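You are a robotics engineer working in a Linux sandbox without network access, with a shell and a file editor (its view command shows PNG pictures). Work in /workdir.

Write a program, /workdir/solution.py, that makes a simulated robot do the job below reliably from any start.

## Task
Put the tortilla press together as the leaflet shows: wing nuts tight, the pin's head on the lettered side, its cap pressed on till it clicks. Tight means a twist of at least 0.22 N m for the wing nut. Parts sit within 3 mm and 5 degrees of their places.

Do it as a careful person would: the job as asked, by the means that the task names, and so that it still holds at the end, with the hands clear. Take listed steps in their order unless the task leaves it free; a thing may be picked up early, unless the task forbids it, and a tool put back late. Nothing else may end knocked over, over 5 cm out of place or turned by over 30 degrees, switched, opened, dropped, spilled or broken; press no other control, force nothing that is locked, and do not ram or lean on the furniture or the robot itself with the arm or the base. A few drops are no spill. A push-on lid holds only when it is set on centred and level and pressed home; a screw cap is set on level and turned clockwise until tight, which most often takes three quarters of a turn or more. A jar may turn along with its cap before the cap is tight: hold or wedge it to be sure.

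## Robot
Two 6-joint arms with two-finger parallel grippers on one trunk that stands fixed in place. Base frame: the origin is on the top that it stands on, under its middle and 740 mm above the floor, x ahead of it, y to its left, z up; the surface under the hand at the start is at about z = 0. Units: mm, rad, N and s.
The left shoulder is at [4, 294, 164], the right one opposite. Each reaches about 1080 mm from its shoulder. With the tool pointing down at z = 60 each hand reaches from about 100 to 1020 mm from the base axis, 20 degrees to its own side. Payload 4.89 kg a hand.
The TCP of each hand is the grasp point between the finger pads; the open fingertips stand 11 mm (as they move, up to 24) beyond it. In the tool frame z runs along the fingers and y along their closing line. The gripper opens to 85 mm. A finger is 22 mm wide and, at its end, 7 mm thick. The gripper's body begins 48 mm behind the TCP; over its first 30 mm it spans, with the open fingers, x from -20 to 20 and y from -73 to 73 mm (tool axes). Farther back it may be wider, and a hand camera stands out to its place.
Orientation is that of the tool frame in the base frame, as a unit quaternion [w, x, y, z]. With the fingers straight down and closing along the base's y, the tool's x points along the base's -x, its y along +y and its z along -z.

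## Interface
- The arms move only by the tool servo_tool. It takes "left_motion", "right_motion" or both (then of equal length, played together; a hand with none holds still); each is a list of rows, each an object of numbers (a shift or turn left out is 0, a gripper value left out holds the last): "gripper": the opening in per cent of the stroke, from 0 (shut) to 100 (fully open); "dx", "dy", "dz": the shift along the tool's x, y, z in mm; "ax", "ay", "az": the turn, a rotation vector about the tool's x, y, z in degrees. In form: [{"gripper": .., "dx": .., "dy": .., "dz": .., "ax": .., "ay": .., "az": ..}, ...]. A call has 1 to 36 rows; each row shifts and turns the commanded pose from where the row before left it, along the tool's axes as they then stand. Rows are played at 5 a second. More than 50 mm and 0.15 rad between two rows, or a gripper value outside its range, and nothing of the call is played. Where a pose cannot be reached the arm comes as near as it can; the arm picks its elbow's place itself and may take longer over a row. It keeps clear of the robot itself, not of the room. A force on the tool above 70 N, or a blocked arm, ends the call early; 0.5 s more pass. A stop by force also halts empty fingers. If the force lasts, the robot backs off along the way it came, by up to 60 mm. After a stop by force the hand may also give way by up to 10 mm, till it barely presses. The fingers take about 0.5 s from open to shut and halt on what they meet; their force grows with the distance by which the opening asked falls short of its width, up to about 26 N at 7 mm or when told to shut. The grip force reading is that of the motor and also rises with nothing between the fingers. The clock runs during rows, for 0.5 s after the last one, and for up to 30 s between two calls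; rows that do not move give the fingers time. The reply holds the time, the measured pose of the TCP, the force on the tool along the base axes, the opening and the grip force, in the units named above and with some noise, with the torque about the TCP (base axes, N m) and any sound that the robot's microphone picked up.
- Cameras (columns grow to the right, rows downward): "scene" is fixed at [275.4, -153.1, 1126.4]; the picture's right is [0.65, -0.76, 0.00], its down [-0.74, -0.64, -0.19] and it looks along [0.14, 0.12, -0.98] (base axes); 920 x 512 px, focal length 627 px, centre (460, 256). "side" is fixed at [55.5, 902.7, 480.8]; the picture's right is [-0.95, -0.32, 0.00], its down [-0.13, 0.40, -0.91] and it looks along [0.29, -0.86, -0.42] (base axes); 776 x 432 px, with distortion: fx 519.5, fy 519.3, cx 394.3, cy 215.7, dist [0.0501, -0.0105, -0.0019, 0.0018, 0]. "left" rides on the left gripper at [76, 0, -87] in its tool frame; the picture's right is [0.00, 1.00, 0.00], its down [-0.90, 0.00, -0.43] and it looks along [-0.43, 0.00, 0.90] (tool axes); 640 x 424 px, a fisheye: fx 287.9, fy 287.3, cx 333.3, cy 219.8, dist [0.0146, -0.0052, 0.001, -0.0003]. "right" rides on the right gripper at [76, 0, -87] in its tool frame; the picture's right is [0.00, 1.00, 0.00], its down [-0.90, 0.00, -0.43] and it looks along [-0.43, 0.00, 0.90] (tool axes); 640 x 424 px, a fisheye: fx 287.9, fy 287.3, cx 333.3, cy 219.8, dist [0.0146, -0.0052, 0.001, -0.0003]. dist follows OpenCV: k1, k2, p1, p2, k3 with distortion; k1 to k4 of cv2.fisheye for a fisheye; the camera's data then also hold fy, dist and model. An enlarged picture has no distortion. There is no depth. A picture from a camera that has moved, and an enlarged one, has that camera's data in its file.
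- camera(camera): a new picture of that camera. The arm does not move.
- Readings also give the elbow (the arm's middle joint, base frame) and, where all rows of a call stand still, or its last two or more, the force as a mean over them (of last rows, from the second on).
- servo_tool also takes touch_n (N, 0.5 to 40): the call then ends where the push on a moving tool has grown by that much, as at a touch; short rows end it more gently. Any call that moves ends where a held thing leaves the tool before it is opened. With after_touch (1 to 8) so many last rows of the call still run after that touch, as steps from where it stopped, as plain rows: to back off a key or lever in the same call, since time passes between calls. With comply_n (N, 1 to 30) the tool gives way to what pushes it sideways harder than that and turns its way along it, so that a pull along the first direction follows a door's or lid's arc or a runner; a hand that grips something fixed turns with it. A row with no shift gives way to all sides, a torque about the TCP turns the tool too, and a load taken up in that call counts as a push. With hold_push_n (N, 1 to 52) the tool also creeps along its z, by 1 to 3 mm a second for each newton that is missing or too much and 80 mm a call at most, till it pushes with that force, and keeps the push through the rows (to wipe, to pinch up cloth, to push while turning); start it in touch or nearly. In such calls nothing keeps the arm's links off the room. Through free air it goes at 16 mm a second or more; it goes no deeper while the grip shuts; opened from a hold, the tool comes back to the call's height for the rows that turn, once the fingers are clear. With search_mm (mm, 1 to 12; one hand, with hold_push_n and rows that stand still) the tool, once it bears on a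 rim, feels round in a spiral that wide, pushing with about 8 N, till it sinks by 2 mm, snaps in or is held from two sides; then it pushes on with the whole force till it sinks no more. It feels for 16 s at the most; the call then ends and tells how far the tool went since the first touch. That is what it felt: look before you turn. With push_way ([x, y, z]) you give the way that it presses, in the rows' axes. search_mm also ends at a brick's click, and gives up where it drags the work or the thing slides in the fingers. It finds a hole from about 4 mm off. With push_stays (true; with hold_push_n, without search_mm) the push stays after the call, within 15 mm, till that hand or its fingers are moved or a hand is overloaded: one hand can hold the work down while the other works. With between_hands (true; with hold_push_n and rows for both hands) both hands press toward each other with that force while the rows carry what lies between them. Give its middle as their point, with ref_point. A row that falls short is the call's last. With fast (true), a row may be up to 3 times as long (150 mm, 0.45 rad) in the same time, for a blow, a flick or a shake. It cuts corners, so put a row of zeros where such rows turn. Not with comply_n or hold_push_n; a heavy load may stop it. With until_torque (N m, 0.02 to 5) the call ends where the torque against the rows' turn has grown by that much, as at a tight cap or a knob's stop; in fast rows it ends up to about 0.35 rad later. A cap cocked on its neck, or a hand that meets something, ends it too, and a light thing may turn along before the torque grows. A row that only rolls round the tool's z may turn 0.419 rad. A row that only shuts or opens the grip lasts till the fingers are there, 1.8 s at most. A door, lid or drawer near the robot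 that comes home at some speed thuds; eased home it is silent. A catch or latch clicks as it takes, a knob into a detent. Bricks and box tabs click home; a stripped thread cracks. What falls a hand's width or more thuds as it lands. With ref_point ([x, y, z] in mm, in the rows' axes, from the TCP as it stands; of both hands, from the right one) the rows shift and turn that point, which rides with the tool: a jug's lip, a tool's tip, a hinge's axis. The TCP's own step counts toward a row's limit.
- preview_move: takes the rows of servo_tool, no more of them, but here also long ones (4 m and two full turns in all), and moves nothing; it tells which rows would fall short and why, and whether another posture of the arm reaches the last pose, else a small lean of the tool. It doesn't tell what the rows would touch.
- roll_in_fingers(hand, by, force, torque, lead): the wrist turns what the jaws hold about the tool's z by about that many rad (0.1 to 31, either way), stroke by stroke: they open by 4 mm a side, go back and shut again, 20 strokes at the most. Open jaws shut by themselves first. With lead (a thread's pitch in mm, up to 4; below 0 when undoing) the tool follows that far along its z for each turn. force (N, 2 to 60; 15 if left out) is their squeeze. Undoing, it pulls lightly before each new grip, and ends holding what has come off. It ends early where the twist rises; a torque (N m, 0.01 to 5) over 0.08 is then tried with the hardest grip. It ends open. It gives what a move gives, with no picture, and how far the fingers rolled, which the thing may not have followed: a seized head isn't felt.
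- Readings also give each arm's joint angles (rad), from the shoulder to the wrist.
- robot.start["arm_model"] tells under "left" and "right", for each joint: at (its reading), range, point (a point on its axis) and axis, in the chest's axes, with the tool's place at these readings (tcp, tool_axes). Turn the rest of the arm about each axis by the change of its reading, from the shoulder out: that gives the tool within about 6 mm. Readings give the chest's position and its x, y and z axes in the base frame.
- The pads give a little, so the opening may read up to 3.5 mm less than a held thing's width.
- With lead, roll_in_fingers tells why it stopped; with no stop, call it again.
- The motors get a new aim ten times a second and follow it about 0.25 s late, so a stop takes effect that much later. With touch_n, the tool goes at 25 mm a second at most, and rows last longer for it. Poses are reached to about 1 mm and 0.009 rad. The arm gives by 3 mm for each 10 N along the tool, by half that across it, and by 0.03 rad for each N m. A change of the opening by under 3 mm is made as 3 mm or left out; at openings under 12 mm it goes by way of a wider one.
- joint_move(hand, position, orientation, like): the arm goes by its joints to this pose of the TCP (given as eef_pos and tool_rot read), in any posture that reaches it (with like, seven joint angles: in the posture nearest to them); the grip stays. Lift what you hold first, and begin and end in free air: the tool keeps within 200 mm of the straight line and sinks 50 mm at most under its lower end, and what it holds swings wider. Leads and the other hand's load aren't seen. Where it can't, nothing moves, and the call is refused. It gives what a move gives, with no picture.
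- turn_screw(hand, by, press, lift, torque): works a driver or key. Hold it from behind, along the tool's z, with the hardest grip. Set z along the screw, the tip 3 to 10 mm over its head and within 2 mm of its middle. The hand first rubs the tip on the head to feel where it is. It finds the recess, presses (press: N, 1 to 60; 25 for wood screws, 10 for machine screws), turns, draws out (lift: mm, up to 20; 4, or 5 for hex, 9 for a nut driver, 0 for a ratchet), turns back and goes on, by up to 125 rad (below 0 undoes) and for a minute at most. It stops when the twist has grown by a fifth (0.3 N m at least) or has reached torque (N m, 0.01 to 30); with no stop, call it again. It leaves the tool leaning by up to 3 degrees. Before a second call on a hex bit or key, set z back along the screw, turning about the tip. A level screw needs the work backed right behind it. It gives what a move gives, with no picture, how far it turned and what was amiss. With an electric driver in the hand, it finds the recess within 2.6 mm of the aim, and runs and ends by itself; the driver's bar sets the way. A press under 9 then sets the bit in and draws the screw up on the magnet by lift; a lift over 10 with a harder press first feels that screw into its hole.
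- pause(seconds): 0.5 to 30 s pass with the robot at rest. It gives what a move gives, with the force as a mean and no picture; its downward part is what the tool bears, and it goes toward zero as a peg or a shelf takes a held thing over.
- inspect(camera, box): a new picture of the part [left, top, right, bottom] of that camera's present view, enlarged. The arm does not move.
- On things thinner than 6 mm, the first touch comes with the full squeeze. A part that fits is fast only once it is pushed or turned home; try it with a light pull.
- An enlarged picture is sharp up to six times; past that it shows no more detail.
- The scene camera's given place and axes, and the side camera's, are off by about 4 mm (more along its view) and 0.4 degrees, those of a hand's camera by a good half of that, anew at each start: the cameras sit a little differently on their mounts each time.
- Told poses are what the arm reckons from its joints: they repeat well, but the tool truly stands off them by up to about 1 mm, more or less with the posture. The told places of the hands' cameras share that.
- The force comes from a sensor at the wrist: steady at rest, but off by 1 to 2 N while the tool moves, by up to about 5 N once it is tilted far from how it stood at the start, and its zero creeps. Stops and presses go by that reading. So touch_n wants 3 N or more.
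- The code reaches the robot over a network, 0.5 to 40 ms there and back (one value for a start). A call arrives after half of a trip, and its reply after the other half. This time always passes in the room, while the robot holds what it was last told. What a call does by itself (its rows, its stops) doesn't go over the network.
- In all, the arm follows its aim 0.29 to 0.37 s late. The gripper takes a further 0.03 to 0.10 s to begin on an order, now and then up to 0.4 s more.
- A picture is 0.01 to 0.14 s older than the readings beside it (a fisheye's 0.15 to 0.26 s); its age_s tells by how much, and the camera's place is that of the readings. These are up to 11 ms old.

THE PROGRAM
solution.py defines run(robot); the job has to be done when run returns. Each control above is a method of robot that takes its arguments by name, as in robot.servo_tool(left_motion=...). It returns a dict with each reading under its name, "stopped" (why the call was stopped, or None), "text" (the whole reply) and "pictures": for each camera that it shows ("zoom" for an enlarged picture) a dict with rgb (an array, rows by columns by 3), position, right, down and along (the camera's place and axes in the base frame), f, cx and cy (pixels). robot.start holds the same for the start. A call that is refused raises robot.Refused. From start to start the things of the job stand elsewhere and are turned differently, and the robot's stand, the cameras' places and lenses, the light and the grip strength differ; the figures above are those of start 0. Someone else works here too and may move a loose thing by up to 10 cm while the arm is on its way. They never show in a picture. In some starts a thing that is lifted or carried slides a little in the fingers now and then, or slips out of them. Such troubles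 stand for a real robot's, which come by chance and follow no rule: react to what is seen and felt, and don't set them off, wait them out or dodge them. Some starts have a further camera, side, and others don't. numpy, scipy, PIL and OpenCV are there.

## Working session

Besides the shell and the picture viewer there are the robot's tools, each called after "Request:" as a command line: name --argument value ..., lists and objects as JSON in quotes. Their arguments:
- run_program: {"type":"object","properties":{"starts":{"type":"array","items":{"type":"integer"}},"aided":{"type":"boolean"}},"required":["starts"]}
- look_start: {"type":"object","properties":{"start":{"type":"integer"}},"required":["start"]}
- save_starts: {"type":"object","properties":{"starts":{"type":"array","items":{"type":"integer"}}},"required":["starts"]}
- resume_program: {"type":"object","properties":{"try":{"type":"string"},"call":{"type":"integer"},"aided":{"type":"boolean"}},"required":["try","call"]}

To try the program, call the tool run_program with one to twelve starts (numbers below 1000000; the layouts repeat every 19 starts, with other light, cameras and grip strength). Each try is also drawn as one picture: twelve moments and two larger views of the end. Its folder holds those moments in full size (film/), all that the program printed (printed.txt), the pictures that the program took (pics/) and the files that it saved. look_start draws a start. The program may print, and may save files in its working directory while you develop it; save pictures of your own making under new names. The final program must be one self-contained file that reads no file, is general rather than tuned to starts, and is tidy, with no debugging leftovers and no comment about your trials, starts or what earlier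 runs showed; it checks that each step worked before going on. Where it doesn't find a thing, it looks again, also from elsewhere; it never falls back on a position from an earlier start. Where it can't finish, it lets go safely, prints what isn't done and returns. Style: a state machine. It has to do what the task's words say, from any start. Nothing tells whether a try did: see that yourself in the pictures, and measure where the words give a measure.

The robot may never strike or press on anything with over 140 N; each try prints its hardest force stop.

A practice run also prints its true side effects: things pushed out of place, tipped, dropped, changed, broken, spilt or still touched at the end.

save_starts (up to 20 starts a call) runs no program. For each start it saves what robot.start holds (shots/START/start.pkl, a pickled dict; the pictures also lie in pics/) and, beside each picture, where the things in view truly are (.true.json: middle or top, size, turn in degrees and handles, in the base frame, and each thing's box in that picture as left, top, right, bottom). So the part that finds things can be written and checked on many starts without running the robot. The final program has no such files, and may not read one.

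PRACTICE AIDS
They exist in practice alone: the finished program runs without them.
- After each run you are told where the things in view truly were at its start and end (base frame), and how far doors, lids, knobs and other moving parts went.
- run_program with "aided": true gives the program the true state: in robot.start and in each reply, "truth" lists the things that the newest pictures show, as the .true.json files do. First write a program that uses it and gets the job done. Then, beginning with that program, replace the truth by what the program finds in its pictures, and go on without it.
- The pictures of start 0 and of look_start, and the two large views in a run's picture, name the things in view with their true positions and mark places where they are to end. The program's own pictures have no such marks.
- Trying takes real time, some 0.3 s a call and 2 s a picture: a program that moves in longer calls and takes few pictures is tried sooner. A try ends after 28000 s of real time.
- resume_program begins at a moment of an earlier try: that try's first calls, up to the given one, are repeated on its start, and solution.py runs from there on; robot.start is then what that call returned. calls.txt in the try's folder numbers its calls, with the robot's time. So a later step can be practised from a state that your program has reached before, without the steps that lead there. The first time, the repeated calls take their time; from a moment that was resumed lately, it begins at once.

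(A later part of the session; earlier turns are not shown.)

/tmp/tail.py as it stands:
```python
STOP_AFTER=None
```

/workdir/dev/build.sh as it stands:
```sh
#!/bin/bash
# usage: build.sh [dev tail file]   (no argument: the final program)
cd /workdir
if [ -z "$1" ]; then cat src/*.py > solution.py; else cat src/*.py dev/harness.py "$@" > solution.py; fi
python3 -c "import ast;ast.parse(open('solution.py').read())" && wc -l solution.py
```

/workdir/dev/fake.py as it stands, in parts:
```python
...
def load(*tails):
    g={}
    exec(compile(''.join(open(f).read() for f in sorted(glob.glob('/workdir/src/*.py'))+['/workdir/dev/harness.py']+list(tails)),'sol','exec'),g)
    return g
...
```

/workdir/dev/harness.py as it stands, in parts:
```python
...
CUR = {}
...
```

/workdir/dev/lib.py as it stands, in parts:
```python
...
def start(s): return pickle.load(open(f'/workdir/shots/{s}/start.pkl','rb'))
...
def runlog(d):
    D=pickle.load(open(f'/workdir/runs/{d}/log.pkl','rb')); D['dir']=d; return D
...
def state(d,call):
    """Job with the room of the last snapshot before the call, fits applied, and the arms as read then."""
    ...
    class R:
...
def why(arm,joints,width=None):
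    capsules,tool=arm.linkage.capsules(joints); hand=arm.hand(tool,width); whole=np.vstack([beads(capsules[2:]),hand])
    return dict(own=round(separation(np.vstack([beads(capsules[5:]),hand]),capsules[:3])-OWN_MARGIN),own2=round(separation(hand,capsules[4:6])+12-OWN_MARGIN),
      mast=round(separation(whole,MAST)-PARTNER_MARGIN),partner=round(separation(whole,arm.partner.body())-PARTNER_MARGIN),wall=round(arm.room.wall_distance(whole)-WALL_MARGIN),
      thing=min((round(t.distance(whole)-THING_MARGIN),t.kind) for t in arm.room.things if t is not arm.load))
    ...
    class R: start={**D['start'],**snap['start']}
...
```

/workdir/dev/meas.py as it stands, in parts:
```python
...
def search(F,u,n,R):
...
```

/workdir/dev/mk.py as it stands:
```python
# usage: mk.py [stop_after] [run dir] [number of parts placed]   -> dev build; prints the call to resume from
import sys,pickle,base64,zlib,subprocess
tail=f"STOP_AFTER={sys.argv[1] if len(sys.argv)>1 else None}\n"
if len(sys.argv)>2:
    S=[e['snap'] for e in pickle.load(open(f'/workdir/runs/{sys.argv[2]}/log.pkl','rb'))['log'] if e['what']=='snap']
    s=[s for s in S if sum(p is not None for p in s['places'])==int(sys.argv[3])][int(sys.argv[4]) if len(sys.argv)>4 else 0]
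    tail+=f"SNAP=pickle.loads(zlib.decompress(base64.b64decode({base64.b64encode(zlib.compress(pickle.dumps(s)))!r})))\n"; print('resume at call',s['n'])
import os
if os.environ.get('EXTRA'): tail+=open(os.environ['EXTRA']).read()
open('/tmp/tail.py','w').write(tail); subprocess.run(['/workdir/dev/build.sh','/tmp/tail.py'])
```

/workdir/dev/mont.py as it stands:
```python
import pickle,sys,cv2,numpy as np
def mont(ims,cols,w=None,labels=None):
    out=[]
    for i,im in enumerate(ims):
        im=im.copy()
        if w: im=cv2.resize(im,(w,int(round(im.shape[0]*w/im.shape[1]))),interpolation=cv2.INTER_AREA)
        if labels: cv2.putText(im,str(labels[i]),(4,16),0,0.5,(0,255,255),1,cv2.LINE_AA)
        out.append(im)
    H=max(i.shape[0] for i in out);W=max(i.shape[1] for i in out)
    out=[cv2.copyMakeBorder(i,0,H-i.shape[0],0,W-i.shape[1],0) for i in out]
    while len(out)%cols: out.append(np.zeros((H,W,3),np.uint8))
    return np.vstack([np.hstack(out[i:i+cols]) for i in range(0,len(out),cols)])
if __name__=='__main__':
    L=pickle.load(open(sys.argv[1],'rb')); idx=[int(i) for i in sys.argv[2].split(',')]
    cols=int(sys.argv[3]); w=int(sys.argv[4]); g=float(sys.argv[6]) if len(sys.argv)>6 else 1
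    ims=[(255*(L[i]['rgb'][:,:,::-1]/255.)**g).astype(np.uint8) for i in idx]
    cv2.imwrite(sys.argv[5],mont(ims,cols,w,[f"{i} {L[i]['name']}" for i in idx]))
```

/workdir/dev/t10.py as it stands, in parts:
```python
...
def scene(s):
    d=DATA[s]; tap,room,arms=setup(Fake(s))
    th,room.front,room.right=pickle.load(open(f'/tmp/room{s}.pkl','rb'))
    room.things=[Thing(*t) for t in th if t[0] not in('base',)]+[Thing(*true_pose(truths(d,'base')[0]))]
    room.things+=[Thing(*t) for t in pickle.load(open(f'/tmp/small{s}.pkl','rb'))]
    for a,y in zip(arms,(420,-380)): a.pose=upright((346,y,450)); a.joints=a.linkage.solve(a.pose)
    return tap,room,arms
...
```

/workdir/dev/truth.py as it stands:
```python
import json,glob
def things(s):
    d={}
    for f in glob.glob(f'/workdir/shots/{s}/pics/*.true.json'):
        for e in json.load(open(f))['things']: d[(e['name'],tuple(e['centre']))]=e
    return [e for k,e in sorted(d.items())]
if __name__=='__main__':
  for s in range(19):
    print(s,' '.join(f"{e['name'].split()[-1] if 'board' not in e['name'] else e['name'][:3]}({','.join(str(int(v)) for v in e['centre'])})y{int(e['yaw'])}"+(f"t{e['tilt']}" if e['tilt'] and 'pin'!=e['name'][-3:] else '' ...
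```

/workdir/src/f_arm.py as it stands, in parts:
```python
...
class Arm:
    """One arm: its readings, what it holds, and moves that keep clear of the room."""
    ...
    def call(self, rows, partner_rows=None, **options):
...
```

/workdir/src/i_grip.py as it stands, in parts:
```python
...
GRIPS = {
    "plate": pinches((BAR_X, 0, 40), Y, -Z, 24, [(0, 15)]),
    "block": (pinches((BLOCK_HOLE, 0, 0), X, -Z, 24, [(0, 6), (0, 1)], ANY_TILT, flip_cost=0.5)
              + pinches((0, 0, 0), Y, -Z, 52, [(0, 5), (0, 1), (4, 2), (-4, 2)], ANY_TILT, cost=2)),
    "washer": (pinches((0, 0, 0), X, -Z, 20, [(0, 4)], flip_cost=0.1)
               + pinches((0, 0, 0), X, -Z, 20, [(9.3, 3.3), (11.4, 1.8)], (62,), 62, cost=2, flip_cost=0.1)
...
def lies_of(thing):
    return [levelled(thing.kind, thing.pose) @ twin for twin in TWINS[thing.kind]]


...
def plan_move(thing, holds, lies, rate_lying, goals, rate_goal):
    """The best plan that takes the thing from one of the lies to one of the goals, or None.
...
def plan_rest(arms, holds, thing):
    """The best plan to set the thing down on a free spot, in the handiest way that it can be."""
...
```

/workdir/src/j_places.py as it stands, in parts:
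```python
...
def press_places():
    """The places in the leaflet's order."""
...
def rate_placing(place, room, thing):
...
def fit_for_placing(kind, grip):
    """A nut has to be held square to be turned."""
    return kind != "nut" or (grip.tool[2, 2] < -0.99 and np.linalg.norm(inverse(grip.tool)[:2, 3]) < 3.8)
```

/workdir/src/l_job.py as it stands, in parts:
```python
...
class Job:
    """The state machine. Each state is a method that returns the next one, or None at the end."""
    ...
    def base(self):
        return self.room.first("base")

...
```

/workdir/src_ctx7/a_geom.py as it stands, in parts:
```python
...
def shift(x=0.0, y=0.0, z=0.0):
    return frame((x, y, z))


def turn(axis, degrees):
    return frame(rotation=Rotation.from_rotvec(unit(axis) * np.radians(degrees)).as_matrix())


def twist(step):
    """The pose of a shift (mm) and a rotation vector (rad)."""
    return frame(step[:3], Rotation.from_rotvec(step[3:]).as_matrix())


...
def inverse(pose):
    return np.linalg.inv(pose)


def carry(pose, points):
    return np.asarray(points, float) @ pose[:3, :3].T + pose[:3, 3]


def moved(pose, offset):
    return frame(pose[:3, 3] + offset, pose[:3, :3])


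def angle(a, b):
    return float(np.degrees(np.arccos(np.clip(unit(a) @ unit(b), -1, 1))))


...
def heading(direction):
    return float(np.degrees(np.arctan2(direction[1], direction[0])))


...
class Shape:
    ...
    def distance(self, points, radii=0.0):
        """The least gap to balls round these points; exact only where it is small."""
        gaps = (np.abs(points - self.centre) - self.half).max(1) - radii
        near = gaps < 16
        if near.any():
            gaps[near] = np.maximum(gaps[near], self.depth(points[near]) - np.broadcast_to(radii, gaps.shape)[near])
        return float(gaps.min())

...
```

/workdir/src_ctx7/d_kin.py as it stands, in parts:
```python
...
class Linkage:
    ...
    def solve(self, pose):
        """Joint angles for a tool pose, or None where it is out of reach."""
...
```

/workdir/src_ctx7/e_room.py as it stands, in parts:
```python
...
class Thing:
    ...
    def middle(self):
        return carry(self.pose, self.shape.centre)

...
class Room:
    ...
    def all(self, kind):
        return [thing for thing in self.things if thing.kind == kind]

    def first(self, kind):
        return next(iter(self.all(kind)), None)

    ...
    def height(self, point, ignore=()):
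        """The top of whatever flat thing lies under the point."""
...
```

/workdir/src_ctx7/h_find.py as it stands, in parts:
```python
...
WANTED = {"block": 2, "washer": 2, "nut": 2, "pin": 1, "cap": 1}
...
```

```bash
cd /workdir/dev; cat > t35.py <<'EOF'
from t10 import *
STABLE={'block':[(0,0),(90,0),(-90,0),(180,0),(0,90)],'washer':[(0,0),(0,0),(90,0)],'nut':[(0,0),(114,0),(114,0)],'pin':[(95.5,0),(95.5,0),(95.5,0),(0,0)],'cap':[(0,0),(180,0),(90,0)],'lever':[(0,0)],'plate':[(0,0)]}
def chain(room,arms,base,pl,th,placed):
    out=''
    for k in range(7):
        p=plan_move(th,list(product(arms,[g for g in GRIPS[pl.kind] if fit_for_placing(pl.kind,g)])),lies_of(th),rate_taking,[base.pose@pl.pose@t for t in pl.twins],rate_placing(pl,room,th))
        if p: return out+'ok'
        near=[o for o in room.things if o.kind in WANTED and o is not th and o not in placed and th.shape.distance(carry(inverse(th.pose),[o.middle]),o.shape.radius)<40]
        for o in [th]+near:
            q=plan_rest(arms,list(product(arms,GRIPS[o.kind])),o)
            if q: break
        if not q: return out+'NONE'
        out+=f'S{"" if o is th else o.kind}{angle(q.put.part[:3,2],Z):.0f} '; o.pose=q.put.part
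        if o.kind in('nut','block') and angle(o.pose[:3,2],Z)<30: o.pose=shift(*o.pose[:2,3],room.height(o.middle)+(11.8 if o.kind=='block' else 0))@turn(Z,heading(o.pose[:3,0]))
        if o.kind=='washer': o.pose=shift(*o.pose[:2,3],room.height(o.middle)+1)
    return out+'LOOP'
def case(s,i,seed):
    rng=np.random.default_rng([seed,s,i])
    tap,room,arms=scene(s); base=room.first('base'); used=[]
    for pl in press_places()[:i+1]:
        th=[t for t in room.all(pl.kind) if t not in used][0]; used.append(th)
        if len(used)<=i: th.pose=base.pose@pl.pose
    roll,pitch=STABLE[th.kind][rng.integers(len(STABLE[th.kind]))]
    for _ in range(300):
        at=th.middle[:2]+rng.uniform(-75,75,2)
        yaw=rng.uniform(0,360) if th.kind in WANTED else heading(th.pose[:3,0])+rng.uniform(-20,20)
        lie=turn(Z,yaw)@turn(Y,pitch)@turn(X,roll)@shift(*-th.shape.centre)
        pts=carry(lie,th.shape.corners); hs=[room.height((*(at+p[:2]),0),[th]) for p in pts[::max(1,len(pts)//24)]]
        pose=moved(lie,(*at,max(hs)-pts[:,2].min()))
        skin=carry(pose,th.shape.skin[::3])
        if np.ptp(hs)<1 and max(hs)<20 and skin[:,0].min()>110 and skin[:,1].min()>room.right+15 and all(o.shape.distance(carry(inverse(o.pose),skin+1.5*Z),0)>1 for o in room.things if o is not th): break
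    else: return None
    th.pose=pose
    return room,arms,base,pl,th,used[:-1],(roll,pitch,round(yaw))
if __name__=='__main__':
  seed=int(sys.argv[1])
  for s in (0,1,3,4,5,6,7,8,9,11,12,13,14,15,16,18):
    for i in (0,1,3,5,7,8,9):
        c=case(s,i,seed)
        if c is None: continue
        t0=time.time(); m=c[4].middle.round()
        print(seed,s,i,c[4].kind,c[6],m,chain(*c[:6]),round(time.time()-t0),flush=True)
EOF
export OMP_NUM_THREADS=1 OPENBLAS_NUM_THREADS=1; nohup python3 t35.py 0 > /tmp/mc0.txt 2>&1 &
cat > inj.py <<'EOF'

import os, re
TABLE = {9: [(1,'close'), (9,'lift')], 1: [(3,'close'), (8,'lift'), (5,'lift')], 3: [(5,'close'), (7,'close')], 15: [(0,'close'), (8,'hover')],
         16: [(2,'lift'), (9,'hover')], 7: [(4,'hover'), (6,'hover')], 10: [(0,'lift'), (7,'lift'), (3,'lift')], 2: [(1,'hover'), (6,'lift'), (8,'lift')],
         5: [(4,'close'), (9,'lift'), (7,'hover')], 18: [(2,'hover'), (5,'lift'), (8,'close')]}
_m = re.search(r'start(\d+)', os.getcwd()); TODO = None; AIM = [True]
def drop(job, when):
    global TODO
    if TODO is None:
        k = int(_m.group(1)) % 19 if _m else list(TABLE)[int(abs(job.robot.start['left_eef_pos'][0]) * 10) % len(TABLE)]
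        TODO = list(TABLE[k]); print('setback-plan', os.getcwd(), TODO)
    key = (job.places.index(job.place), when)
    if key in TODO:
        TODO.remove(key); arm = job.plan.arm; load, arm.load = arm.load, None
        print('setback INJECT', job.place.name, when, load.middle)
        arm.call([{'gripper': (arm.width + 12) / .85}, {}, {}]); arm.load = load
        arm.call([{'gripper': 0}, {}, {}])
_align, _insert, _settle, _goal = Job.align, Job.insert, Arm.settle, Job.goal
def align(self):
    drop(self, 'lift'); return _align(self)
def insert(self):
    drop(self, 'hover'); CUR['job'] = self
    if self.place.kind == 'cap' and AIM:
        AIM.pop(); a = CUR['tap'].n; pose = self.place.pose
        off = 2.6 * np.array([np.cos(a), 0, np.sin(a)]); print('setback INJECT cap aim', off)
        self.place.pose = moved(pose, off)
        try: return _insert(self)
        finally: self.place.pose = pose; CUR['job'] = None
    try: return _insert(self)
    finally: CUR['job'] = None
def settle(self, *a):
    _settle(self, *a)
    if CUR.get('job'): drop(CUR['job'], 'close')
Job.align, Job.insert, Arm.settle = align, insert, settle
EOF
cd ..; EXTRA=dev/inj.py python3 dev/mk.py None
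```

```text
2529 solution.py
```

Request:
run_program --starts '[1016,1008,1010,1022,1023,1014,1017,1009,1012,1025]' --aided true

```text
start 1016: the program ran to its end; ended at 1305 s after 624 calls; force stops 0; side effects: none; picture: runs/035_start1016/film.png
truly, at the start (base frame, mm): press base middle [319.0, -56.0, 56.0], turned -85.0 degrees; top plate middle [389.0, 317.0, 38.0], turned 58.0 degrees; press lever middle [172.0, 258.0, 19.0], turned -114.0 degrees; lever pin middle [339.0, -405.0, 21.0], turned -90.0 degrees; bearing block middle [422.0, -463.0, 19.0], turned 84.0 degrees; washer middle [348.0, -280.0, 19.0], turned 0.0 degrees; bearing block middle [482.0, -380.0, 12.0], turned 66.0 degrees; washer middle [348.0, -340.0, 19.0], turned 0.0 degrees; pin cap middle [254.0, -321.0, 19.0], turned -105.0 degrees; wing nut middle [347.0, -477.0, 6.0], turned 133.0 degrees; wing nut middle [405.0, -354.0, 20.0], turned -2.0 degrees; press leaflet middle [573.0, -50.0, 133.0], turned -90.0 degrees; fittings board middle [328.0, -340.0, 11.0], turned -90.0 degrees
truly, at the end (base frame, mm): press base middle [319.0, -56.0, 56.0], turned -85.0 degrees; top plate middle [320.0, -66.0, 52.0], turned -85.0 degrees; press lever middle [318.0, -47.0, 92.0], turned -86.0 degrees; lever pin middle [307.0, 71.0, 91.0], turned -85.0 degrees; bearing block middle [274.0, -181.0, 36.0], turned -85.0 degrees; washer middle [386.0, -185.0, 49.0], turned 94.0 degrees; bearing block middle [385.0, -172.0, 36.0], turned -84.0 degrees; washer middle [274.0, -194.0, 49.0], turned 4.0 degrees; pin cap middle [350.0, 75.0, 91.0], turned 95.0 degrees; wing nut middle [274.0, -194.0, 60.0], turned 176.0 degrees; wing nut middle [386.0, -185.0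, 60.0], turned -19.0 degrees; fittings board middle [328.0, -340.0, 11.0], turned -90.0 degrees
setback-plan /workdir/runs/035_start1016 [(1, 'close'), (9, 'lift')]
setback INJECT bearing block on the plain side close [ 385.75 -171.33   75.11]
setback: the block slipped out of the fingers
setback INJECT pin cap lift [ 252.85 -322.05   64.22]
setback: the cap slipped out of the fingers
setback INJECT cap aim [-1.5   0.   -2.12]
end t 1305.3 calls 624

start 1008: the program ran to its end; ended at 1134 s after 574 calls; force stops 0; side effects: none; picture: runs/035_start1008/film.png
truly, at the start (base frame, mm): press base middle [350.0, 34.0, 56.0], turned 175.0 degrees; top plate middle [431.0, 416.0, 38.0], turned -89.0 degrees; press lever middle [261.0, 358.0, 22.0], turned -78.0 degrees; lever pin middle [389.0, -305.0, 21.0], turned -90.0 degrees; bearing block middle [299.0, -243.0, 22.0], turned -25.0 degrees; washer middle [398.0, -180.0, 19.0], turned 0.0 degrees; bearing block middle [212.0, -200.0, 12.0], turned 147.0 degrees; washer middle [398.0, -240.0, 19.0], turned 0.0 degrees; pin cap middle [427.0, -112.0, 10.0], turned -177.0 degrees; wing nut middle [532.0, -235.0, 10.0], turned 102.0 degrees; wing nut middle [446.0, -343.0, 20.0], turned -179.0 degrees; press leaflet middle [631.0, 93.0, 133.0], turned -90.0 degrees; fittings board middle [378.0, -240.0, 11.0], turned -90.0 degrees
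truly, at the end (base frame, mm): press base middle [349.0, 33.0, 56.0], turned 175.0 degrees; top plate middle [340.0, 34.0, 52.0], turned 175.0 degrees; press lever middle [358.0, 32.0, 92.0], turned 175.0 degrees; lever pin middle [477.0, 25.0, 91.0], turned 175.0 degrees; bearing block middle [233.0, 99.0, 36.0], turned 175.0 degrees; washer middle [210.0, -11.0, 49.0], turned -20.0 degrees; bearing block middle [225.0, -12.0, 36.0], turned 175.0 degrees; washer middle [220.0, 100.0, 49.0], turned -35.0 degrees; pin cap middle [473.0, -18.0, 91.0], turned -5.0 degrees; wing nut middle [211.0, -11.0, 60.0], turned 178.0 degrees; wing nut middle [220.0, 100.0, 60.0], turned -170.0 degrees; plate board middle [391.0, 415.0, 5.0], turned -89.0 degrees
setback-plan /workdir/runs/035_start1008 [(3, 'close'), (8, 'lift'), (5, 'lift')]
setback INJECT washer on the plain side close [211.29 -10.36  63.99]
setback: the washer slipped out of the fingers
setback INJECT wing nut on the plain side lift [ 446.96 -342.95   64.4 ]
setback: the nut slipped out of the fingers
setback INJECT lever pin lift [ 389.68 -305.19   65.85]
setback: the pin slipped out of the fingers
setback INJECT cap aim [-2.54  0.   -0.57]
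end t 1134.2 calls 574

start 1010: the program ran to its end; ended at 3270 s after 1452 calls; force stops 0; side effects: none; picture: runs/035_start1010/film.png
truly, at the start (base frame, mm): press base middle [398.0, -29.0, 56.0], turned -90.0 degrees; top plate middle [418.0, 307.0, 38.0], turned -89.0 degrees; press lever middle [253.0, 381.0, 22.0], turned 81.0 degrees; lever pin middle [356.0, -408.0, 21.0], turned -88.0 degrees; bearing block middle [279.0, -500.0, 12.0], turned 110.0 degrees; washer middle [361.0, -283.0, 19.0], turned 2.0 degrees; bearing block middle [235.0, -182.0, 12.0], turned 9.0 degrees; washer middle [363.0, -343.0, 19.0], turned 2.0 degrees; pin cap middle [388.0, -495.0, 10.0], turned -153.0 degrees; wing nut middle [366.0, -504.0, 10.0], turned -16.0 degrees; wing nut middle [275.0, -375.0, 20.0], turned -103.0 degrees; press leaflet middle [618.0, -16.0, 133.0], turned -89.0 degrees; fittings board middle [343.0, -343.0, 11.0], turned -88.0 degrees
truly, at the end (base frame, mm): press base middle [427.0, -24.0, 56.0], turned -103.0 degrees; top plate middle [426.0, -34.0, 52.0], turned -103.0 degrees; press lever middle [429.0, -15.0, 91.0], turned -103.0 degrees; lever pin middle [197.0, -3.0, 8.0], turned 126.0 degrees; bearing block middle [454.0, -155.0, 36.0], turned -103.0 degrees; washer middle [452.0, -167.0, 49.0], turned 78.0 degrees; bearing block middle [346.0, -130.0, 36.0], turned -103.0 degrees; washer middle [342.0, -142.0, 49.0], turned 99.0 degrees; pin cap middle [377.0, -485.0, 10.0], turned -172.0 degrees; wing nut middle [451.0, -168.0, 60.0], turned 109.0 degrees; wing nut middle [342.0, -142.0, 60.0], turned -20.0 degrees; fittings board middle [343.0, -344.0, 11.0], turned -88.0 degrees
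setback-plan /workdir/runs/035_start1010 [(5, 'close'), (7, 'close')]
setback INJECT wing nut on the plain side close [ 453.   -162.42   73.46]
setback: the nut does not sit in the fingers as it should
setback: the lever slipped out of the fingers
setback INJECT lever close [395.89 -21.39 127.14]
setback: the lever slipped out of the fingers
setback: the left hand has no sight of a thing
setback: the right hand has no sight of a thing
setback: the left hand has no sight of a thing
setback: the lever pin does not go in
setback: the pin has slid too far in the fingers
setback: the pin has slid too far in the fingers
setback: the lever pin does not go in
setback: the pin has slid too far in the fingers
setback: the pin has slid too far in the fingers
setback: the pin has slid too far in the fingers
setback: the pin has slid too far in the fingers
setback: the pin has slid too far in the fingers
setback: the pin has slid too far in the fingers
setback: the pin has slid too far in the fingers
setback: the pin has slid too far in the fingers
not done: the lever pin
not done: the pin cap
end t 3270.4 calls 1452

start 1022: the program ran to its end; ended at 1185 s after 588 calls; force stops 0; side effects: none; picture: runs/035_start1022/film.png
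truly, at the start (base frame, mm): press base middle [343.0, -4.0, 56.0], turned -89.0 degrees; top plate middle [379.0, 353.0, 38.0], turned -89.0 degrees; press lever middle [209.0, 417.0, 22.0], turned -81.0 degrees; lever pin middle [336.0, -359.0, 21.0], turned -87.0 degrees; bearing block middle [201.0, -25.0, 12.0], turned 94.0 degrees; washer middle [338.0, -233.0, 19.0], turned 3.0 degrees; bearing block middle [186.0, -283.0, 18.0], turned 136.0 degrees; washer middle [341.0, -293.0, 19.0], turned 3.0 degrees; pin cap middle [181.0, -99.0, 9.0], turned -30.0 degrees; wing nut middle [213.0, -372.0, 20.0], turned -25.0 degrees; wing nut middle [368.0, -417.0, 11.0], turned -88.0 degrees; press leaflet middle [581.0, 31.0, 133.0], turned -89.0 degrees; plate board middle [339.0, 352.0, 5.0], turned -89.0 degrees; fittings board middle [321.0, -294.0, 11.0], turned -87.0 degrees
truly, at the end (base frame, mm): press base middle [343.0, -6.0, 56.0], turned -89.0 degrees; top plate middle [343.0, -16.0, 52.0], turned -88.0 degrees; press lever middle [342.0, 3.0, 92.0], turned -89.0 degrees; lever pin middle [338.0, 122.0, 91.0], turned -89.0 degrees; bearing block middle [290.0, -129.0, 36.0], turned -88.0 degrees; washer middle [402.0, -138.0, 49.0], turned 68.0 degrees; bearing block middle [401.0, -125.0, 36.0], turned -88.0 degrees; washer middle [290.0, -141.0, 49.0], turned 114.0 degrees; pin cap middle [383.0, 123.0, 33.0], turned -179.0 degrees; wing nut middle [402.0, -138.0, 60.0], turned -99.0 degrees; wing nut middle [290.0, -141.0, 60.0], turned -5.0 degrees
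setback-plan /workdir/runs/035_start1022 [(0, 'close'), (8, 'hover')]
setback INJECT top plate close [344.   -14.32  61.66]
setback INJECT lever pin hover [254.81 120.09  92.14]
setback: the pin slipped out of the fingers
setback: a close look does not show the cap
setback: the right arm fell short
setback: no free way for the left arm
setback: no free way for the left arm
setback: no free way for the left arm
setback: no free way for the left arm
setback: no free way for the left arm
setback: no free way for the left arm
setback: no free way for the left arm
setback: no free way for the left arm
setback: no free way for the left arm
setback: no free way for the left arm
setback: no free way for the left arm
not done: the pin cap
end t 1185.4 calls 588

start 1023: the program ran to its end; ended at 1307 s after 650 calls; force stops 0; side effects: none; picture: runs/035_start1023/film.png
truly, at the start (base frame, mm): press base middle [378.0, 50.0, 56.0], turned -90.0 degrees; top plate middle [428.0, 376.0, 38.0], turned -90.0 degrees; press lever middle [229.0, 218.0, 12.0], turned -89.0 degrees; lever pin middle [390.0, -305.0, 21.0], turned -90.0 degrees; bearing block middle [528.0, -304.0, 12.0], turned 100.0 degrees; washer middle [398.0, -180.0, 19.0], turned 0.0 degrees; bearing block middle [221.0, -278.0, 12.0], turned 59.0 degrees; washer middle [398.0, -240.0, 19.0], turned 0.0 degrees; pin cap middle [253.0, -120.0, 13.0], turned 130.0 degrees; wing nut middle [310.0, -404.0, 10.0], turned 51.0 degrees; wing nut middle [224.0, -53.0, 10.0], turned -77.0 degrees; press leaflet middle [623.0, 50.0, 133.0], turned -90.0 degrees; plate board middle [388.0, 375.0, 5.0], turned -90.0 degrees
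truly, at the end (base frame, mm): press base middle [377.0, 49.0, 56.0], turned -90.0 degrees; top plate middle [378.0, 39.0, 52.0], turned -90.0 degrees; press lever middle [378.0, 57.0, 92.0], turned -91.0 degrees; lever pin middle [375.0, 176.0, 91.0], turned -90.0 degrees; bearing block middle [321.0, -72.0, 36.0], turned -91.0 degrees; washer middle [432.0, -86.0, 49.0], turned 23.0 degrees; bearing block middle [433.0, -72.0, 36.0], turned -90.0 degrees; washer middle [321.0, -85.0, 49.0], turned 65.0 degrees; pin cap middle [452.0, 177.0, 33.0], turned 169.0 degrees; wing nut middle [320.0, -85.0, 60.0], turned 10.0 degrees; wing nut middle [432.0, -86.0, 60.0], turned 126.0 degrees; plate board middle [388.0, 375.0, 5.0], turned -90.0 degrees
setback-plan /workdir/runs/035_start1023 [(2, 'lift'), (9, 'hover')]
setback INJECT bearing block on the lettered side lift [ 527.7  -304.09   57.17]
setback: the block slipped out of the fingers
setback: the block slipped out of the fingers
setback: the right arm fell short
setback: no free way for the left arm
setback: no free way for the left arm
setback: no free way for the left arm
setback: no free way for the left arm
setback: no free way for the left arm
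setback: no free way for the left arm
setback: no free way for the left arm
setback: no free way for the left arm
setback: no free way for the left arm
setback: no free way for the left arm
setback: no free way for the left arm
setback: no free way for the left arm
not done: the pin cap
end t 1307.2 calls 650

start 1014: the program ran to its end; ended at 1428 s after 676 calls; force stops 0; side effects: none; picture: runs/035_start1014/film.png
truly, at the start (base frame, mm): press base middle [389.0, 63.0, 56.0], turned 89.0 degrees; top plate middle [444.0, 403.0, 38.0], turned 15.0 degrees; press lever middle [278.0, 375.0, 22.0], turned -90.0 degrees; lever pin middle [393.0, -312.0, 21.0], turned -90.0 degrees; bearing block middle [335.0, -107.0, 12.0], turned 7.0 degrees; washer middle [401.0, -187.0, 19.0], turned 0.0 degrees; bearing block middle [236.0, -138.0, 12.0], turned -131.0 degrees; washer middle [401.0, -247.0, 19.0], turned 0.0 degrees; pin cap middle [429.0, -354.0, 19.0], turned -137.0 degrees; wing nut middle [235.0, -243.0, 10.0], turned 7.0 degrees; wing nut middle [511.0, -299.0, 14.0], turned 2.0 degrees; press leaflet middle [623.0, 50.0, 133.0], turned -90.0 degrees; fittings board middle [381.0, -247.0, 11.0], turned -90.0 degrees; plate board middle [388.0, 375.0, 5.0], turned -90.0 degrees
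truly, at the end (base frame, mm): press base middle [389.0, 64.0, 56.0], turned 89.0 degrees; top plate middle [390.0, 73.0, 52.0], turned 89.0 degrees; press lever middle [389.0, 55.0, 92.0], turned 89.0 degrees; lever pin middle [389.0, -64.0, 91.0], turned 89.0 degrees; bearing block middle [336.0, 185.0, 36.0], turned 89.0 degrees; washer middle [336.0, 199.0, 49.0], turned 75.0 degrees; bearing block middle [448.0, 184.0, 36.0], turned 89.0 degrees; washer middle [447.0, 197.0, 49.0], turned -8.0 degrees; pin cap middle [346.0, -63.0, 91.0], turned -91.0 degrees; wing nut middle [335.0, 199.0, 60.0], turned 106.0 degrees; wing nut middle [447.0, 197.0, 60.0], turned -40.0 degrees; plate board middle [388.0, 375.0, 5.0], turned -90.0 degrees
setback-plan /workdir/runs/035_start1014 [(4, 'hover'), (6, 'hover')]
setback INJECT washer on the lettered side hover [447.34 195.59  84.32]
setback: the washer slipped out of the fingers
setback: the nut slipped out of the fingers
setback INJECT wing nut on the lettered side hover [449.14 196.83  94.77]
setback: the nut slipped out of the fingers
setback: the wing nut on the lettered side is not at its place
setback: the nut slipped out of the fingers
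setback INJECT cap aim [2.22 0.   1.36]
end t 1427.8 calls 676

start 1017: the program ran to its end; ended at 1333 s after 656 calls; force stops 0; side effects: none; picture: runs/035_start1017/film.png
truly, at the start (base frame, mm): press base middle [364.0, 64.0, 56.0], turned -89.0 degrees; top plate middle [428.0, 432.0, 38.0], turned 98.0 degrees; press lever middle [271.0, 382.0, 22.0], turned -90.0 degrees; lever pin middle [389.0, -305.0, 21.0], turned -90.0 degrees; bearing block middle [526.0, -288.0, 12.0], turned -78.0 degrees; washer middle [398.0, -180.0, 19.0], turned 0.0 degrees; bearing block middle [392.0, -384.0, 12.0], turned 171.0 degrees; washer middle [398.0, -240.0, 19.0], turned 0.0 degrees; pin cap middle [238.0, -118.0, 9.0], turned -36.0 degrees; wing nut middle [462.0, -365.0, 10.0], turned 150.0 degrees; wing nut middle [365.0, -166.0, 20.0], turned 101.0 degrees; press leaflet middle [619.0, 59.0, 133.0], turned -90.0 degrees; fittings board middle [378.0, -240.0, 11.0], turned -90.0 degrees; plate board middle [381.0, 382.0, 5.0], turned -90.0 degrees
truly, at the end (base frame, mm): press base middle [363.0, 63.0, 56.0], turned -89.0 degrees; top plate middle [364.0, 54.0, 52.0], turned -90.0 degrees; press lever middle [365.0, 71.0, 92.0], turned -89.0 degrees; lever pin middle [360.0, 191.0, 91.0], turned -89.0 degrees; bearing block middle [310.0, -58.0, 36.0], turned -90.0 degrees; washer middle [309.0, -72.0, 49.0], turned 23.0 degrees; bearing block middle [420.0, -58.0, 36.0], turned -89.0 degrees; washer middle [421.0, -70.0, 49.0], turned 59.0 degrees; pin cap middle [403.0, 191.0, 91.0], turned 91.0 degrees; wing nut middle [421.0, -71.0, 60.0], turned 120.0 degrees; wing nut middle [309.0, -72.0, 60.0], turned -18.0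 degrees; plate board middle [381.0, 382.0, 5.0], turned -90.0 degrees
setback-plan /workdir/runs/035_start1017 [(0, 'lift'), (7, 'lift'), (3, 'lift')]
setback INJECT top plate lift [427.86 432.16  82.72]
setback: the plate slipped out of the fingers
setback INJECT washer on the plain side lift [ 398.   -179.72   63.46]
setback: the washer slipped out of the fingers
setback INJECT lever lift [270.34 380.83  67.78]
setback: the lever slipped out of the fingers
setback INJECT cap aim [-0.08  0.   -2.6 ]
end t 1332.5 calls 656

start 1009: the program ran to its end; ended at 1014 s after 537 calls; force stops 0; side effects: none; picture: runs/035_start1009/film.png
truly, at the start (base frame, mm): press base middle [371.0, 70.0, 56.0], turned -95.0 degrees; top plate middle [429.0, 396.0, 38.0], turned -89.0 degrees; press lever middle [215.0, 462.0, 19.0], turned -114.0 degrees; lever pin middle [383.0, -309.0, 21.0], turned -86.0 degrees; bearing block middle [431.0, -132.0, 22.0], turned 91.0 degrees; washer middle [382.0, -184.0, 19.0], turned 4.0 degrees; bearing block middle [541.0, -325.0, 12.0], turned -45.0 degrees; washer middle [387.0, -244.0, 19.0], turned 4.0 degrees; pin cap middle [531.0, -263.0, 9.0], turned 71.0 degrees; wing nut middle [236.0, -69.0, 10.0], turned 102.0 degrees; wing nut middle [240.0, -357.0, 11.0], turned 6.0 degrees; press leaflet middle [631.0, 74.0, 133.0], turned -89.0 degrees; fittings board middle [367.0, -245.0, 11.0], turned -86.0 degrees; plate board middle [389.0, 395.0, 5.0], turned -89.0 degrees
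truly, at the end (base frame, mm): press base middle [371.0, 70.0, 56.0], turned -95.0 degrees; top plate middle [369.0, 61.0, 52.0], turned -94.0 degrees; press lever middle [215.0, 462.0, 19.0], turned -114.0 degrees; lever pin middle [474.0, 371.0, 18.0], turned 90.0 degrees; bearing block middle [304.0, -45.0, 36.0], turned -95.0 degrees; washer middle [415.0, -68.0, 49.0], turned 73.0 degrees; bearing block middle [416.0, -55.0, 36.0], turned -95.0 degrees; washer middle [304.0, -58.0, 49.0], turned 88.0 degrees; pin cap middle [531.0, -263.0, 9.0], turned 71.0 degrees; wing nut middle [415.0, -68.0, 60.0], turned 81.0 degrees; wing nut middle [471.0, -361.0, 8.0], turned 91.0 degrees; plate board middle [389.0, 395.0, 5.0], turned -89.0 degrees
setback-plan /workdir/runs/035_start1009 [(1, 'hover'), (6, 'lift'), (8, 'lift')]
setback INJECT bearing block on the plain side hover [417.33 -54.91  98.68]
setback: the block slipped out of the fingers
setback: no way to take the nut
setback INJECT wing nut on the lettered side lift [ 494.34 -372.41   54.27]
setback: the nut slipped out of the fingers
setback: no way to take the nut
setback: no way to take the nut
setback: no way to take the nut
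setback: no way to take the nut
setback: no way to take the nut
setback: no way to take the nut
setback: no way to take the nut
setback: no way to take the nut
setback: no way to take the nut
setback: no way to take the nut
not done: the wing nut on the lettered side
not done: the lever
not done: the lever pin
not done: the pin cap
end t 1014.4 calls 537

start 1012: the program ran to its end; ended at 1327 s after 629 calls; force stops 0; side effects: none; picture: runs/035_start1012/film.png
truly, at the start (base frame, mm): press base middle [363.0, 63.0, 56.0], turned -90.0 degrees; top plate middle [427.0, 376.0, 38.0], turned -89.0 degrees; press lever middle [277.0, 374.0, 22.0], turned -89.0 degrees; lever pin middle [393.0, -314.0, 21.0], turned -86.0 degrees; bearing block middle [478.0, -368.0, 18.0], turned -45.0 degrees; washer middle [393.0, -189.0, 19.0], turned 4.0 degrees; bearing block middle [520.0, -246.0, 12.0], turned 72.0 degrees; washer middle [397.0, -249.0, 19.0], turned 4.0 degrees; pin cap middle [462.0, -169.0, 19.0], turned 106.0 degrees; wing nut middle [188.0, -71.0, 10.0], turned 106.0 degrees; wing nut middle [237.0, -166.0, 12.0], turned 16.0 degrees; press leaflet middle [626.0, 52.0, 133.0], turned -90.0 degrees; fittings board middle [377.0, -250.0, 11.0], turned -86.0 degrees; plate board middle [387.0, 375.0, 5.0], turned -89.0 degrees
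truly, at the end (base frame, mm): press base middle [362.0, 65.0, 56.0], turned -90.0 degrees; top plate middle [363.0, 55.0, 52.0], turned -89.0 degrees; press lever middle [363.0, 74.0, 92.0], turned -90.0 degrees; lever pin middle [360.0, 193.0, 91.0], turned -90.0 degrees; bearing block middle [420.0, -56.0, 36.0], turned -89.0 degrees; washer middle [420.0, -69.0, 49.0], turned 79.0 degrees; bearing block middle [308.0, -56.0, 36.0], turned -90.0 degrees; washer middle [307.0, -69.0, 49.0], turned 93.0 degrees; pin cap middle [403.0, 193.0, 91.0], turned 90.0 degrees; wing nut middle [419.0, -69.0, 60.0], turned 5.0 degrees; wing nut middle [307.0, -69.0, 60.0], turned 92.0 degrees; plate board middle [387.0, 375.0, 5.0], turned -89.0 degrees
setback-plan /workdir/runs/035_start1012 [(4, 'close'), (9, 'lift'), (7, 'hover')]
setback INJECT washer on the lettered side close [308.03 -72.13  64.82]
setback: the washer slipped out of the fingers
setback: the nut is no longer where it was seen
setback: neither hand has a sight of the nut
setback: the nut slipped out of the fingers
setback INJECT lever hover [360.79  71.63 148.32]
setback: the lever slipped out of the fingers
setback INJECT pin cap lift [ 461.48 -169.41   64.12]
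setback: the cap slipped out of the fingers
setback INJECT cap aim [-2.03  0.   -1.62]
end t 1327.1 calls 629

start 1025: the program ran to its end; ended at 565 s after 306 calls; force stops 0; side effects: none; picture: runs/035_start1025/film.png
truly, at the start (base frame, mm): press base middle [395.0, 61.0, 56.0], turned -88.0 degrees; top plate middle [429.0, 413.0, 38.0], turned -6.0 degrees; press lever middle [214.0, 162.0, 12.0], turned -92.0 degrees; lever pin middle [390.0, -305.0, 21.0], turned -90.0 degrees; bearing block middle [230.0, -216.0, 12.0], turned 91.0 degrees; washer middle [398.0, -180.0, 19.0], turned 0.0 degrees; bearing block middle [496.0, -256.0, 22.0], turned 14.0 degrees; washer middle [398.0, -240.0, 19.0], turned 0.0 degrees; pin cap middle [460.0, -383.0, 9.0], turned 177.0 degrees; wing nut middle [244.0, -88.0, 10.0], turned 83.0 degrees; wing nut middle [210.0, -152.0, 10.0], turned 103.0 degrees; press leaflet middle [627.0, 56.0, 133.0], turned -92.0 degrees; fittings board middle [378.0, -240.0, 11.0], turned -90.0 degrees
truly, at the end (base frame, mm): press base middle [395.0, 61.0, 56.0], turned -88.0 degrees; top plate middle [396.0, 51.0, 52.0], turned -89.0 degrees; press lever middle [214.0, 162.0, 12.0], turned -92.0 degrees; lever pin middle [390.0, -305.0, 21.0], turned -90.0 degrees; bearing block middle [359.0, -64.0, 49.0], turned -44.0 degrees; washer middle [398.0, -180.0, 19.0], turned 0.0 degrees; bearing block middle [455.0, -60.0, 36.0], turned -88.0 degrees; washer middle [398.0, -240.0, 19.0], turned 0.0 degrees; pin cap middle [460.0, -383.0, 9.0], turned 177.0 degrees; wing nut middle [244.0, -88.0, 10.0], turned 83.0 degrees; wing nut middle [210.0, -152.0, 10.0], turned 103.0 degrees; plate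 board middle [398.0, 387.0, 5.0], turned -91.0 degrees
setback-plan /workdir/runs/035_start1025 [(2, 'hover'), (5, 'lift'), (8, 'close')]
setback INJECT bearing block on the lettered side hover [342.45 -62.24  98.38]
setback: the block slipped out of the fingers
setback: the bearing block on the lettered side is not at its place
setback: a close look does not show the block
setback: a close look does not show the block
setback: a close look does not show the block
setback: a close look does not show the block
setback: neither hand has a sight of the block
setback: a close look does not show the block
setback: neither hand has a sight of the block
setback: a close look does not show the block
setback: a close look does not show the block
setback: a close look does not show the block
not done: the bearing block on the lettered side
not done: the washer on the plain side
not done: the washer on the lettered side
not done: the wing nut on the plain side
not done: the wing nut on the lettered side
not done: the lever
not done: the lever pin
not done: the pin cap
end t 565.3 calls 306
```

```bash
cd /workdir; for s in 1022 1023; do echo == $s; awk '/^inspect.*pin cap/{p=1} p' runs/035_start$s/trace.txt | sed 's/cpu=.*mem=[0-9]*//' | awk '/no free way/{n++} n<2' | cut -c1-170 | tail -22; done; grep -vc ' ok ' /tmp/mc0.txt; grep -E 'NONE|LOOP' /tmp/mc0.txt; wc -l /tmp/mc0.txt
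```

```text
== 1022
recover call 546 t=1067  
survey call 546 t=1067  
    base [342, -6, 56]; plate board [340, 352, 5]; fittings board [321, -294, 11]; leaflet [583, 30, 133]; cap [135, -69, 7]
choose call 557 t=1085  
inspect call 557 t=1085  pin cap
   grounded cap -0.4
   examine cap q=0.97 moved [ 0.5  0.3  2.1 -2.  -0.7 -4.6] pics [560, 562] 
make_plan call 562 t=1094  
   plan left staging=False w20 g2.3 take 4.6/44deg/o34 put 3.1/45deg
sight_place call 563 t=1099  
   locate_base base q=0.82 moved [-0.4  0.  -0.1  0.  -0.  -0. ] pics [565, 567] 
pick call 567 t=1131  
   confirm cap q=0.96 moved [-0.5  0.3  0.   0.1  0.1 -0.9] pics [570] 
   measure_hold cap q=0.93 moved [-0.2 -0.   0.4  0.1  1.2  0.1] pics [576] 
align call 576 t=1147  
   measure_hold cap q=0.90 moved [-0.   0.   0.   0.  -0.3  0. ] pics [579] 
   locate_base base q=0.84 moved [-0.  -0.  -0.1  0.  -0.   0. ] pics [565, 567, 580] 
back_pin call 580 t=1156  
setback: the right arm fell short
recover call 582 t=1162  
setback: no free way for the left arm
recover call 582 t=1162  
== 1023
inspect call 619 t=1220  pin cap
   grounded cap -1.0
   examine cap q=0.96 moved [   0.3   -0.1    2.8    6.   -26.3 -140.4] pics [622, 624] 
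make_plan call 624 t=1229  
   plan left staging=False w20 g0.0 take 1.7/26deg/o34 put 5.2/30deg
sight_place call 625 t=1234  
   locate_base base q=0.92 moved [-0.  -0.7 -0.3  0.  -0.  -0. ] pics [627, 629] 
pick call 629 t=1247  
   confirm cap q=0.97 moved [-0.4  0.6 -0.4 -0.   0.1  0.2] pics [632] 
   measure_hold cap q=0.96 moved [ 0.2  0.   0.6 -0.3  0.2  0.1] pics [639] 
align call 639 t=1267  
   measure_hold cap q=0.96 moved [-0.1  0.1  0.2  0.1  0.1 -0.1] pics [641] 
   locate_base base q=0.86 moved [ 0.   0.1  0.3  0.  -0.  -0. ] pics [627, 629, 642] 
back_pin call 642 t=1273  
setback: the right arm fell short
recover call 644 t=1279  
setback: no free way for the left arm
recover call 644 t=1279  
8
0 3 1 block (0, 90, 220) [ 325. -553.   26.] Snut0 NONE 8
0 4 1 block (180, 0, 44) [ 199. -454.   12.] NONE 1
0 5 8 pin (0, 0, 109) [ 459. -376.   46.] NONE 15
0 9 8 pin (0, 0, 43) [ 285. -366.   56.] Scap0 NONE 30
0 12 8 pin (0, 0, 318) [ 406. -379.   55.] Scap0 Scap0 Scap0 Scap0 Scap0 Scap0 Scap0 LOOP 131
0 13 1 block (0, 90, 111) [ 284. -430.   26.] NONE 1
0 14 5 nut (114, 0, 271) [ 289. -104.    6.] NONE 36
0 16 5 nut (114, 0, 278) [ 262. -376.    6.] NONE 13
112 /tmp/mc0.txt
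```

```bash
cd /workdir; cat src/d_kin.py; cd dev; cat > t36.py <<'EOF'
from lib import *
for d,n in (('035_start1022',582),('035_start1023',644)):
    D=runlog(d); C={c[0]:c for c in D['calls']}
    job=state(d,n-2); L,R=job.arms
    print(d,'before',R.joints,R.pose[:3,3],'left',L.joints,L.pose[:3,3])
    c=C[n]; print(len(c[2]['right_motion']),c[3]['text'][:900])
    p=R.pose
    for r in c[2]['right_motion']:
        v=np.array([r.get(k,0) for k in('dx','dy','dz','ax','ay','az')],float); v[3:]=np.radians(v[3:]); p=p@twist(v)
    job=state(d,n); L,R=job.arms
    print('goal',p[:3,3],p[:3,2],R.linkage.solve(p),'got',R.pose[:3,3],R.joints)
    print(why(R,R.joints),why(R,R.linkage.solve(p)),why(L,L.joints,20))
EOF
python3 t36.py
```

```text
# ---------------------------------------------------------------- arm model

class Linkage:
    """Joint angles and tool poses of one arm, in the elbow-up posture that it starts in."""

    def __init__(self, model, chest):
        points = np.array(model["point"]) + chest
        axes = np.array(model["axis"])
        self.foot = points[0]
        self.sense = np.sign(axes[0, 2])
        self.limits = np.delete(model["range"], 2, 0)
        self.shoulder_offset = (points[1] - self.foot) @ axes[1]
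        self.wrist_offset = (points[6] - self.foot) @ axes[1]
        self.upper, self.fore = (np.linalg.norm(np.cross(points[b] - points[a], axes[1]))
                                 for a, b in ((1, 3), (3, 4)))
        self.wrist = (points[6] - points[5]) @ axes[5] * -self.sense
        self.tool = (points[5] - chest - model["tcp"]) @ -np.array(model["tool_axes"][2])

    def chain(self, joints):
        """Sideways axis, elbow, end of the forearm, wrist and tool pose."""
        swing, lift, bend, pitch, lean, roll = joints
        ahead = np.array([np.cos(swing), self.sense * np.sin(swing), 0])
        side = np.cross(Z, ahead)
        elbow = self.foot + self.upper * (np.sin(lift) * ahead + np.cos(lift) * Z)
        end = elbow + self.fore * (np.sin(lift + bend) * ahead + np.cos(lift + bend) * Z)
        slope = lift + bend - pitch
        link = np.cos(slope) * ahead - np.sin(slope) * Z
        across = np.cross(link, side)
        tool_z = self.sense * np.cos(lean) * side - np.sin(lean) * across
        spin = self.sense * roll
        tool_x = -np.cos(spin) * link + np.sin(spin) * np.cross(link, tool_z)
        wrist = end + self.wrist_offset * side + self.wrist * link
        axes = np.column_stack([tool_x, np.cross(tool_z, tool_x), tool_z])
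        return side, elbow, end, wrist, frame(wrist + self.tool * tool_z, axes)

    def solve(self, pose):
        """Joint angles for a tool pose, or None where it is out of reach."""
        tool_x, tool_z = pose[:3, 0], pose[:3, 2]
        wrist = pose[:3, 3] - self.tool * tool_z - self.foot
        radius = np.hypot(*wrist[:2])
        if radius < abs(self.wrist_offset) + 25:
            return None
        swing = np.arctan2(wrist[1], wrist[0]) - np.arcsin(self.wrist_offset / radius)
        ahead = np.array([np.cos(swing), np.sin(swing), 0])
        side = np.array([-ahead[1], ahead[0], 0])
        link = unit(np.cross(tool_z, side))
        end = wrist - self.wrist * link
        out, up = end @ ahead, end[2]
        cosine = (out ** 2 + up ** 2 - self.upper ** 2 - self.fore ** 2) / (2 * self.upper * self.fore)
        if not -0.915 < cosine < 0.97 or abs(tool_z @ side) > 0.94:
            return None
        bend = np.arccos(cosine)
        lift = np.arctan2(out, up) - np.arctan2(self.fore * np.sin(bend), self.upper + self.fore * cosine)
        pitch = lift + bend - np.arctan2(-link[2], link @ ahead)
        spin = np.arctan2(tool_x @ np.cross(link, tool_z), -tool_x @ link)
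        joints = np.array([self.sense * swing, lift, bend, pitch,
                           np.arccos(self.sense * tool_z @ side), self.sense * spin])
        inside = (joints > self.limits[:, 0] + 0.04) & (joints < self.limits[:, 1] - 0.04)
        return joints if inside.all() else None

    def capsules(self, joints):
        """The links from the foot to the flange, as rows of two end points and a radius."""
        side, elbow, end, wrist, tool = self.chain(joints)
        inward = side * np.sign(self.shoulder_offset)
        knee = end + self.wrist_offset * side
        links = [(self.foot * (1, 1, 0), self.foot, 68), (self.foot, self.foot + 150 * inward, 64),
                 (self.foot + 138 * inward, elbow + 138 * inward, 52), (elbow + 150 * inward, elbow + 12 * inward, 62),
                 (elbow + 7 * inward, end + 7 * inward, 46), (end, knee, 46),
                 (knee + 0.15 * (knee - wrist), wrist, 44), (wrist - 26 * tool[:3, 2], wrist + 110 * tool[:3, 2], 43)]
        return np.array([np.r_[a, b, radius] for a, b, radius in links]), tool


def beads(capsules):
    """Balls that fill the capsules: rows of a middle and a radius."""
    share = np.linspace(0, 1, 8)[:, None, None]
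    middles = capsules[:, :3] + share * (capsules[:, 3:6] - capsules[:, :3])
    return np.column_stack([middles.reshape(-1, 3), np.tile(capsules[:, 6], len(share))])


def separation(balls, capsules):
    """The least distance between any ball and any capsule."""
    start, line = capsules[:, :3], capsules[:, 3:6] - capsules[:, :3]
    offsets = balls[:, None, :3] - start
    share = np.clip(np.sum(offsets * line, 2) / np.sum(line * line, 1), 0, 1)
    return float((np.linalg.norm(offsets - share[..., None] * line, axis=2) - balls[:, 3:] - capsules[:, 6]).min())
035_start1022 before [-0.35 -0.5   1.67  1.16  1.57 -0.35] [ 346.6 -381.1  448.6] left [0.28 0.47 1.65 1.33 1.36 0.21] [420.2 123.3 101.4]
21 t: 1161.7
left_eef_pos: [420.0, 123.4, 101.4]
left_tool_rot: [-0.394, -0.007, 0.919, -0.004]
left_wrist_force: [0.7, 1.1, -1.0]
left_wrist_torque: [-0.09, 0.13, 0.12]
left_width: 19.8
left_gripper_force: 43.0
left_joint angles: [0.279, 0.466, 0.0, 1.655, 1.332, 1.356, 0.206]
left_elbow: [241.0, 361.0, 543.9]
right_eef_pos: [296.8, 92.9, 218.7]
right_tool_rot: [0.162, -0.01, 0.987, -0.014]
right_wrist_force: [0.7, -1.3, -0.2]
right_wrist_torque: [0.13, 0.08, 0.09]
right_width: 0.0
right_gripper_force: 35.0
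right_joint angles: [1.023, 0.155, 0.0, 1.812, 2.119, 1.859, 0.981]
right_elbow: [88.0, -360.1, 583.9]
right hand out of reach, approached as far as the arm can: row 14 (row 14: the arm would meet the other arm; short by 20.0 mm and 0.017 rad)
right joints allow a turn about the tool's z of: [2.094, -4.014]
chest position: [-0.1, 0.0, 164.1]
chest axes: [[1.0, 0.0, 0.0], [0.0, 1.0, 0.0]
goal [262.   121.16 110.43] [ 0.34  0.01 -0.94] [1.11 0.32 1.93 2.42 1.88 1.06] got [296.8  92.9 218.7] [1.02 0.15 1.81 2.12 1.86 0.98]
{'own': 249, 'own2': 54, 'mast': 79, 'partner': 13, 'wall': 152, 'thing': (64, 'base')} {'own': 236, 'own2': 54, 'mast': 47, 'partner': 25, 'wall': 162, 'thing': (-2, 'pin')} {'own': 259, 'own2': 56, 'mast': 154, 'partner': 13, 'wall': 27, 'thing': (-23, 'cap')}
035_start1023 before [-0.34 -0.5   1.66  1.16  1.57 -0.34] [ 345.7 -378.8  450.8] left [ 0.21  0.3   1.81  1.6   1.47 -2.96] [449.3 176.9 107.1]
22 t: 1279.4
left_eef_pos: [449.2, 177.0, 107.1]
left_tool_rot: [-0.001, 0.966, -0.001, -0.258]
left_wrist_force: [1.2, 0.2, 0.7]
left_wrist_torque: [-0.04, 0.05, 0.04]
left_width: 19.7
left_gripper_force: 43.0
left_joint angles: [0.206, 0.304, 0.0, 1.813, 1.604, 1.471, -2.964]
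left_elbow: [183.1, 386.9, 570.0]
right_eef_pos: [300.4, 173.8, 200.8]
right_tool_rot: [0.174, -0.001, 0.985, -0.001]
right_wrist_force: [0.6, 1.9, -1.3]
right_wrist_torque: [-0.26, 0.05, -0.08]
right_width: 0.0
right_gripper_force: 33.8
right_joint angles: [1.091, 0.337, 0.0, 1.635, 2.136, 1.88, 1.063]
right_elbow: [119.0, -292.1, 565.0]
right hand out of reach, approached as far as the arm can: row 16 (row 16: the arm would meet the other arm; short by 4.0 mm and 0.0 rad)
right joints allow a turn about the tool's z of: [1.92, -4.014]
chest position: [-0.1, -0.1, 163.9]
chest axes: [[1.0, 0.0, 0.0], [0.0, 1.0, 0.0]
goal [298.9  176.47 110.47] [ 0.34  0.   -0.94] [1.1  0.44 1.74 2.35 1.88 1.07] got [300.4 173.8 200.8] [1.09 0.34 1.64 2.14 1.88 1.06]
{'own': 261, 'own2': 54, 'mast': 99, 'partner': 4, 'wall': 112, 'thing': (46, 'base')} {'own': 257, 'own2': 54, 'mast': 83, 'partner': 24, 'wall': 111, 'thing': (-2, 'pin')} {'own': 249, 'own2': 58, 'mast': 153, 'partner': 8, 'wall': 106, 'thing': (-22, 'cap')}
```

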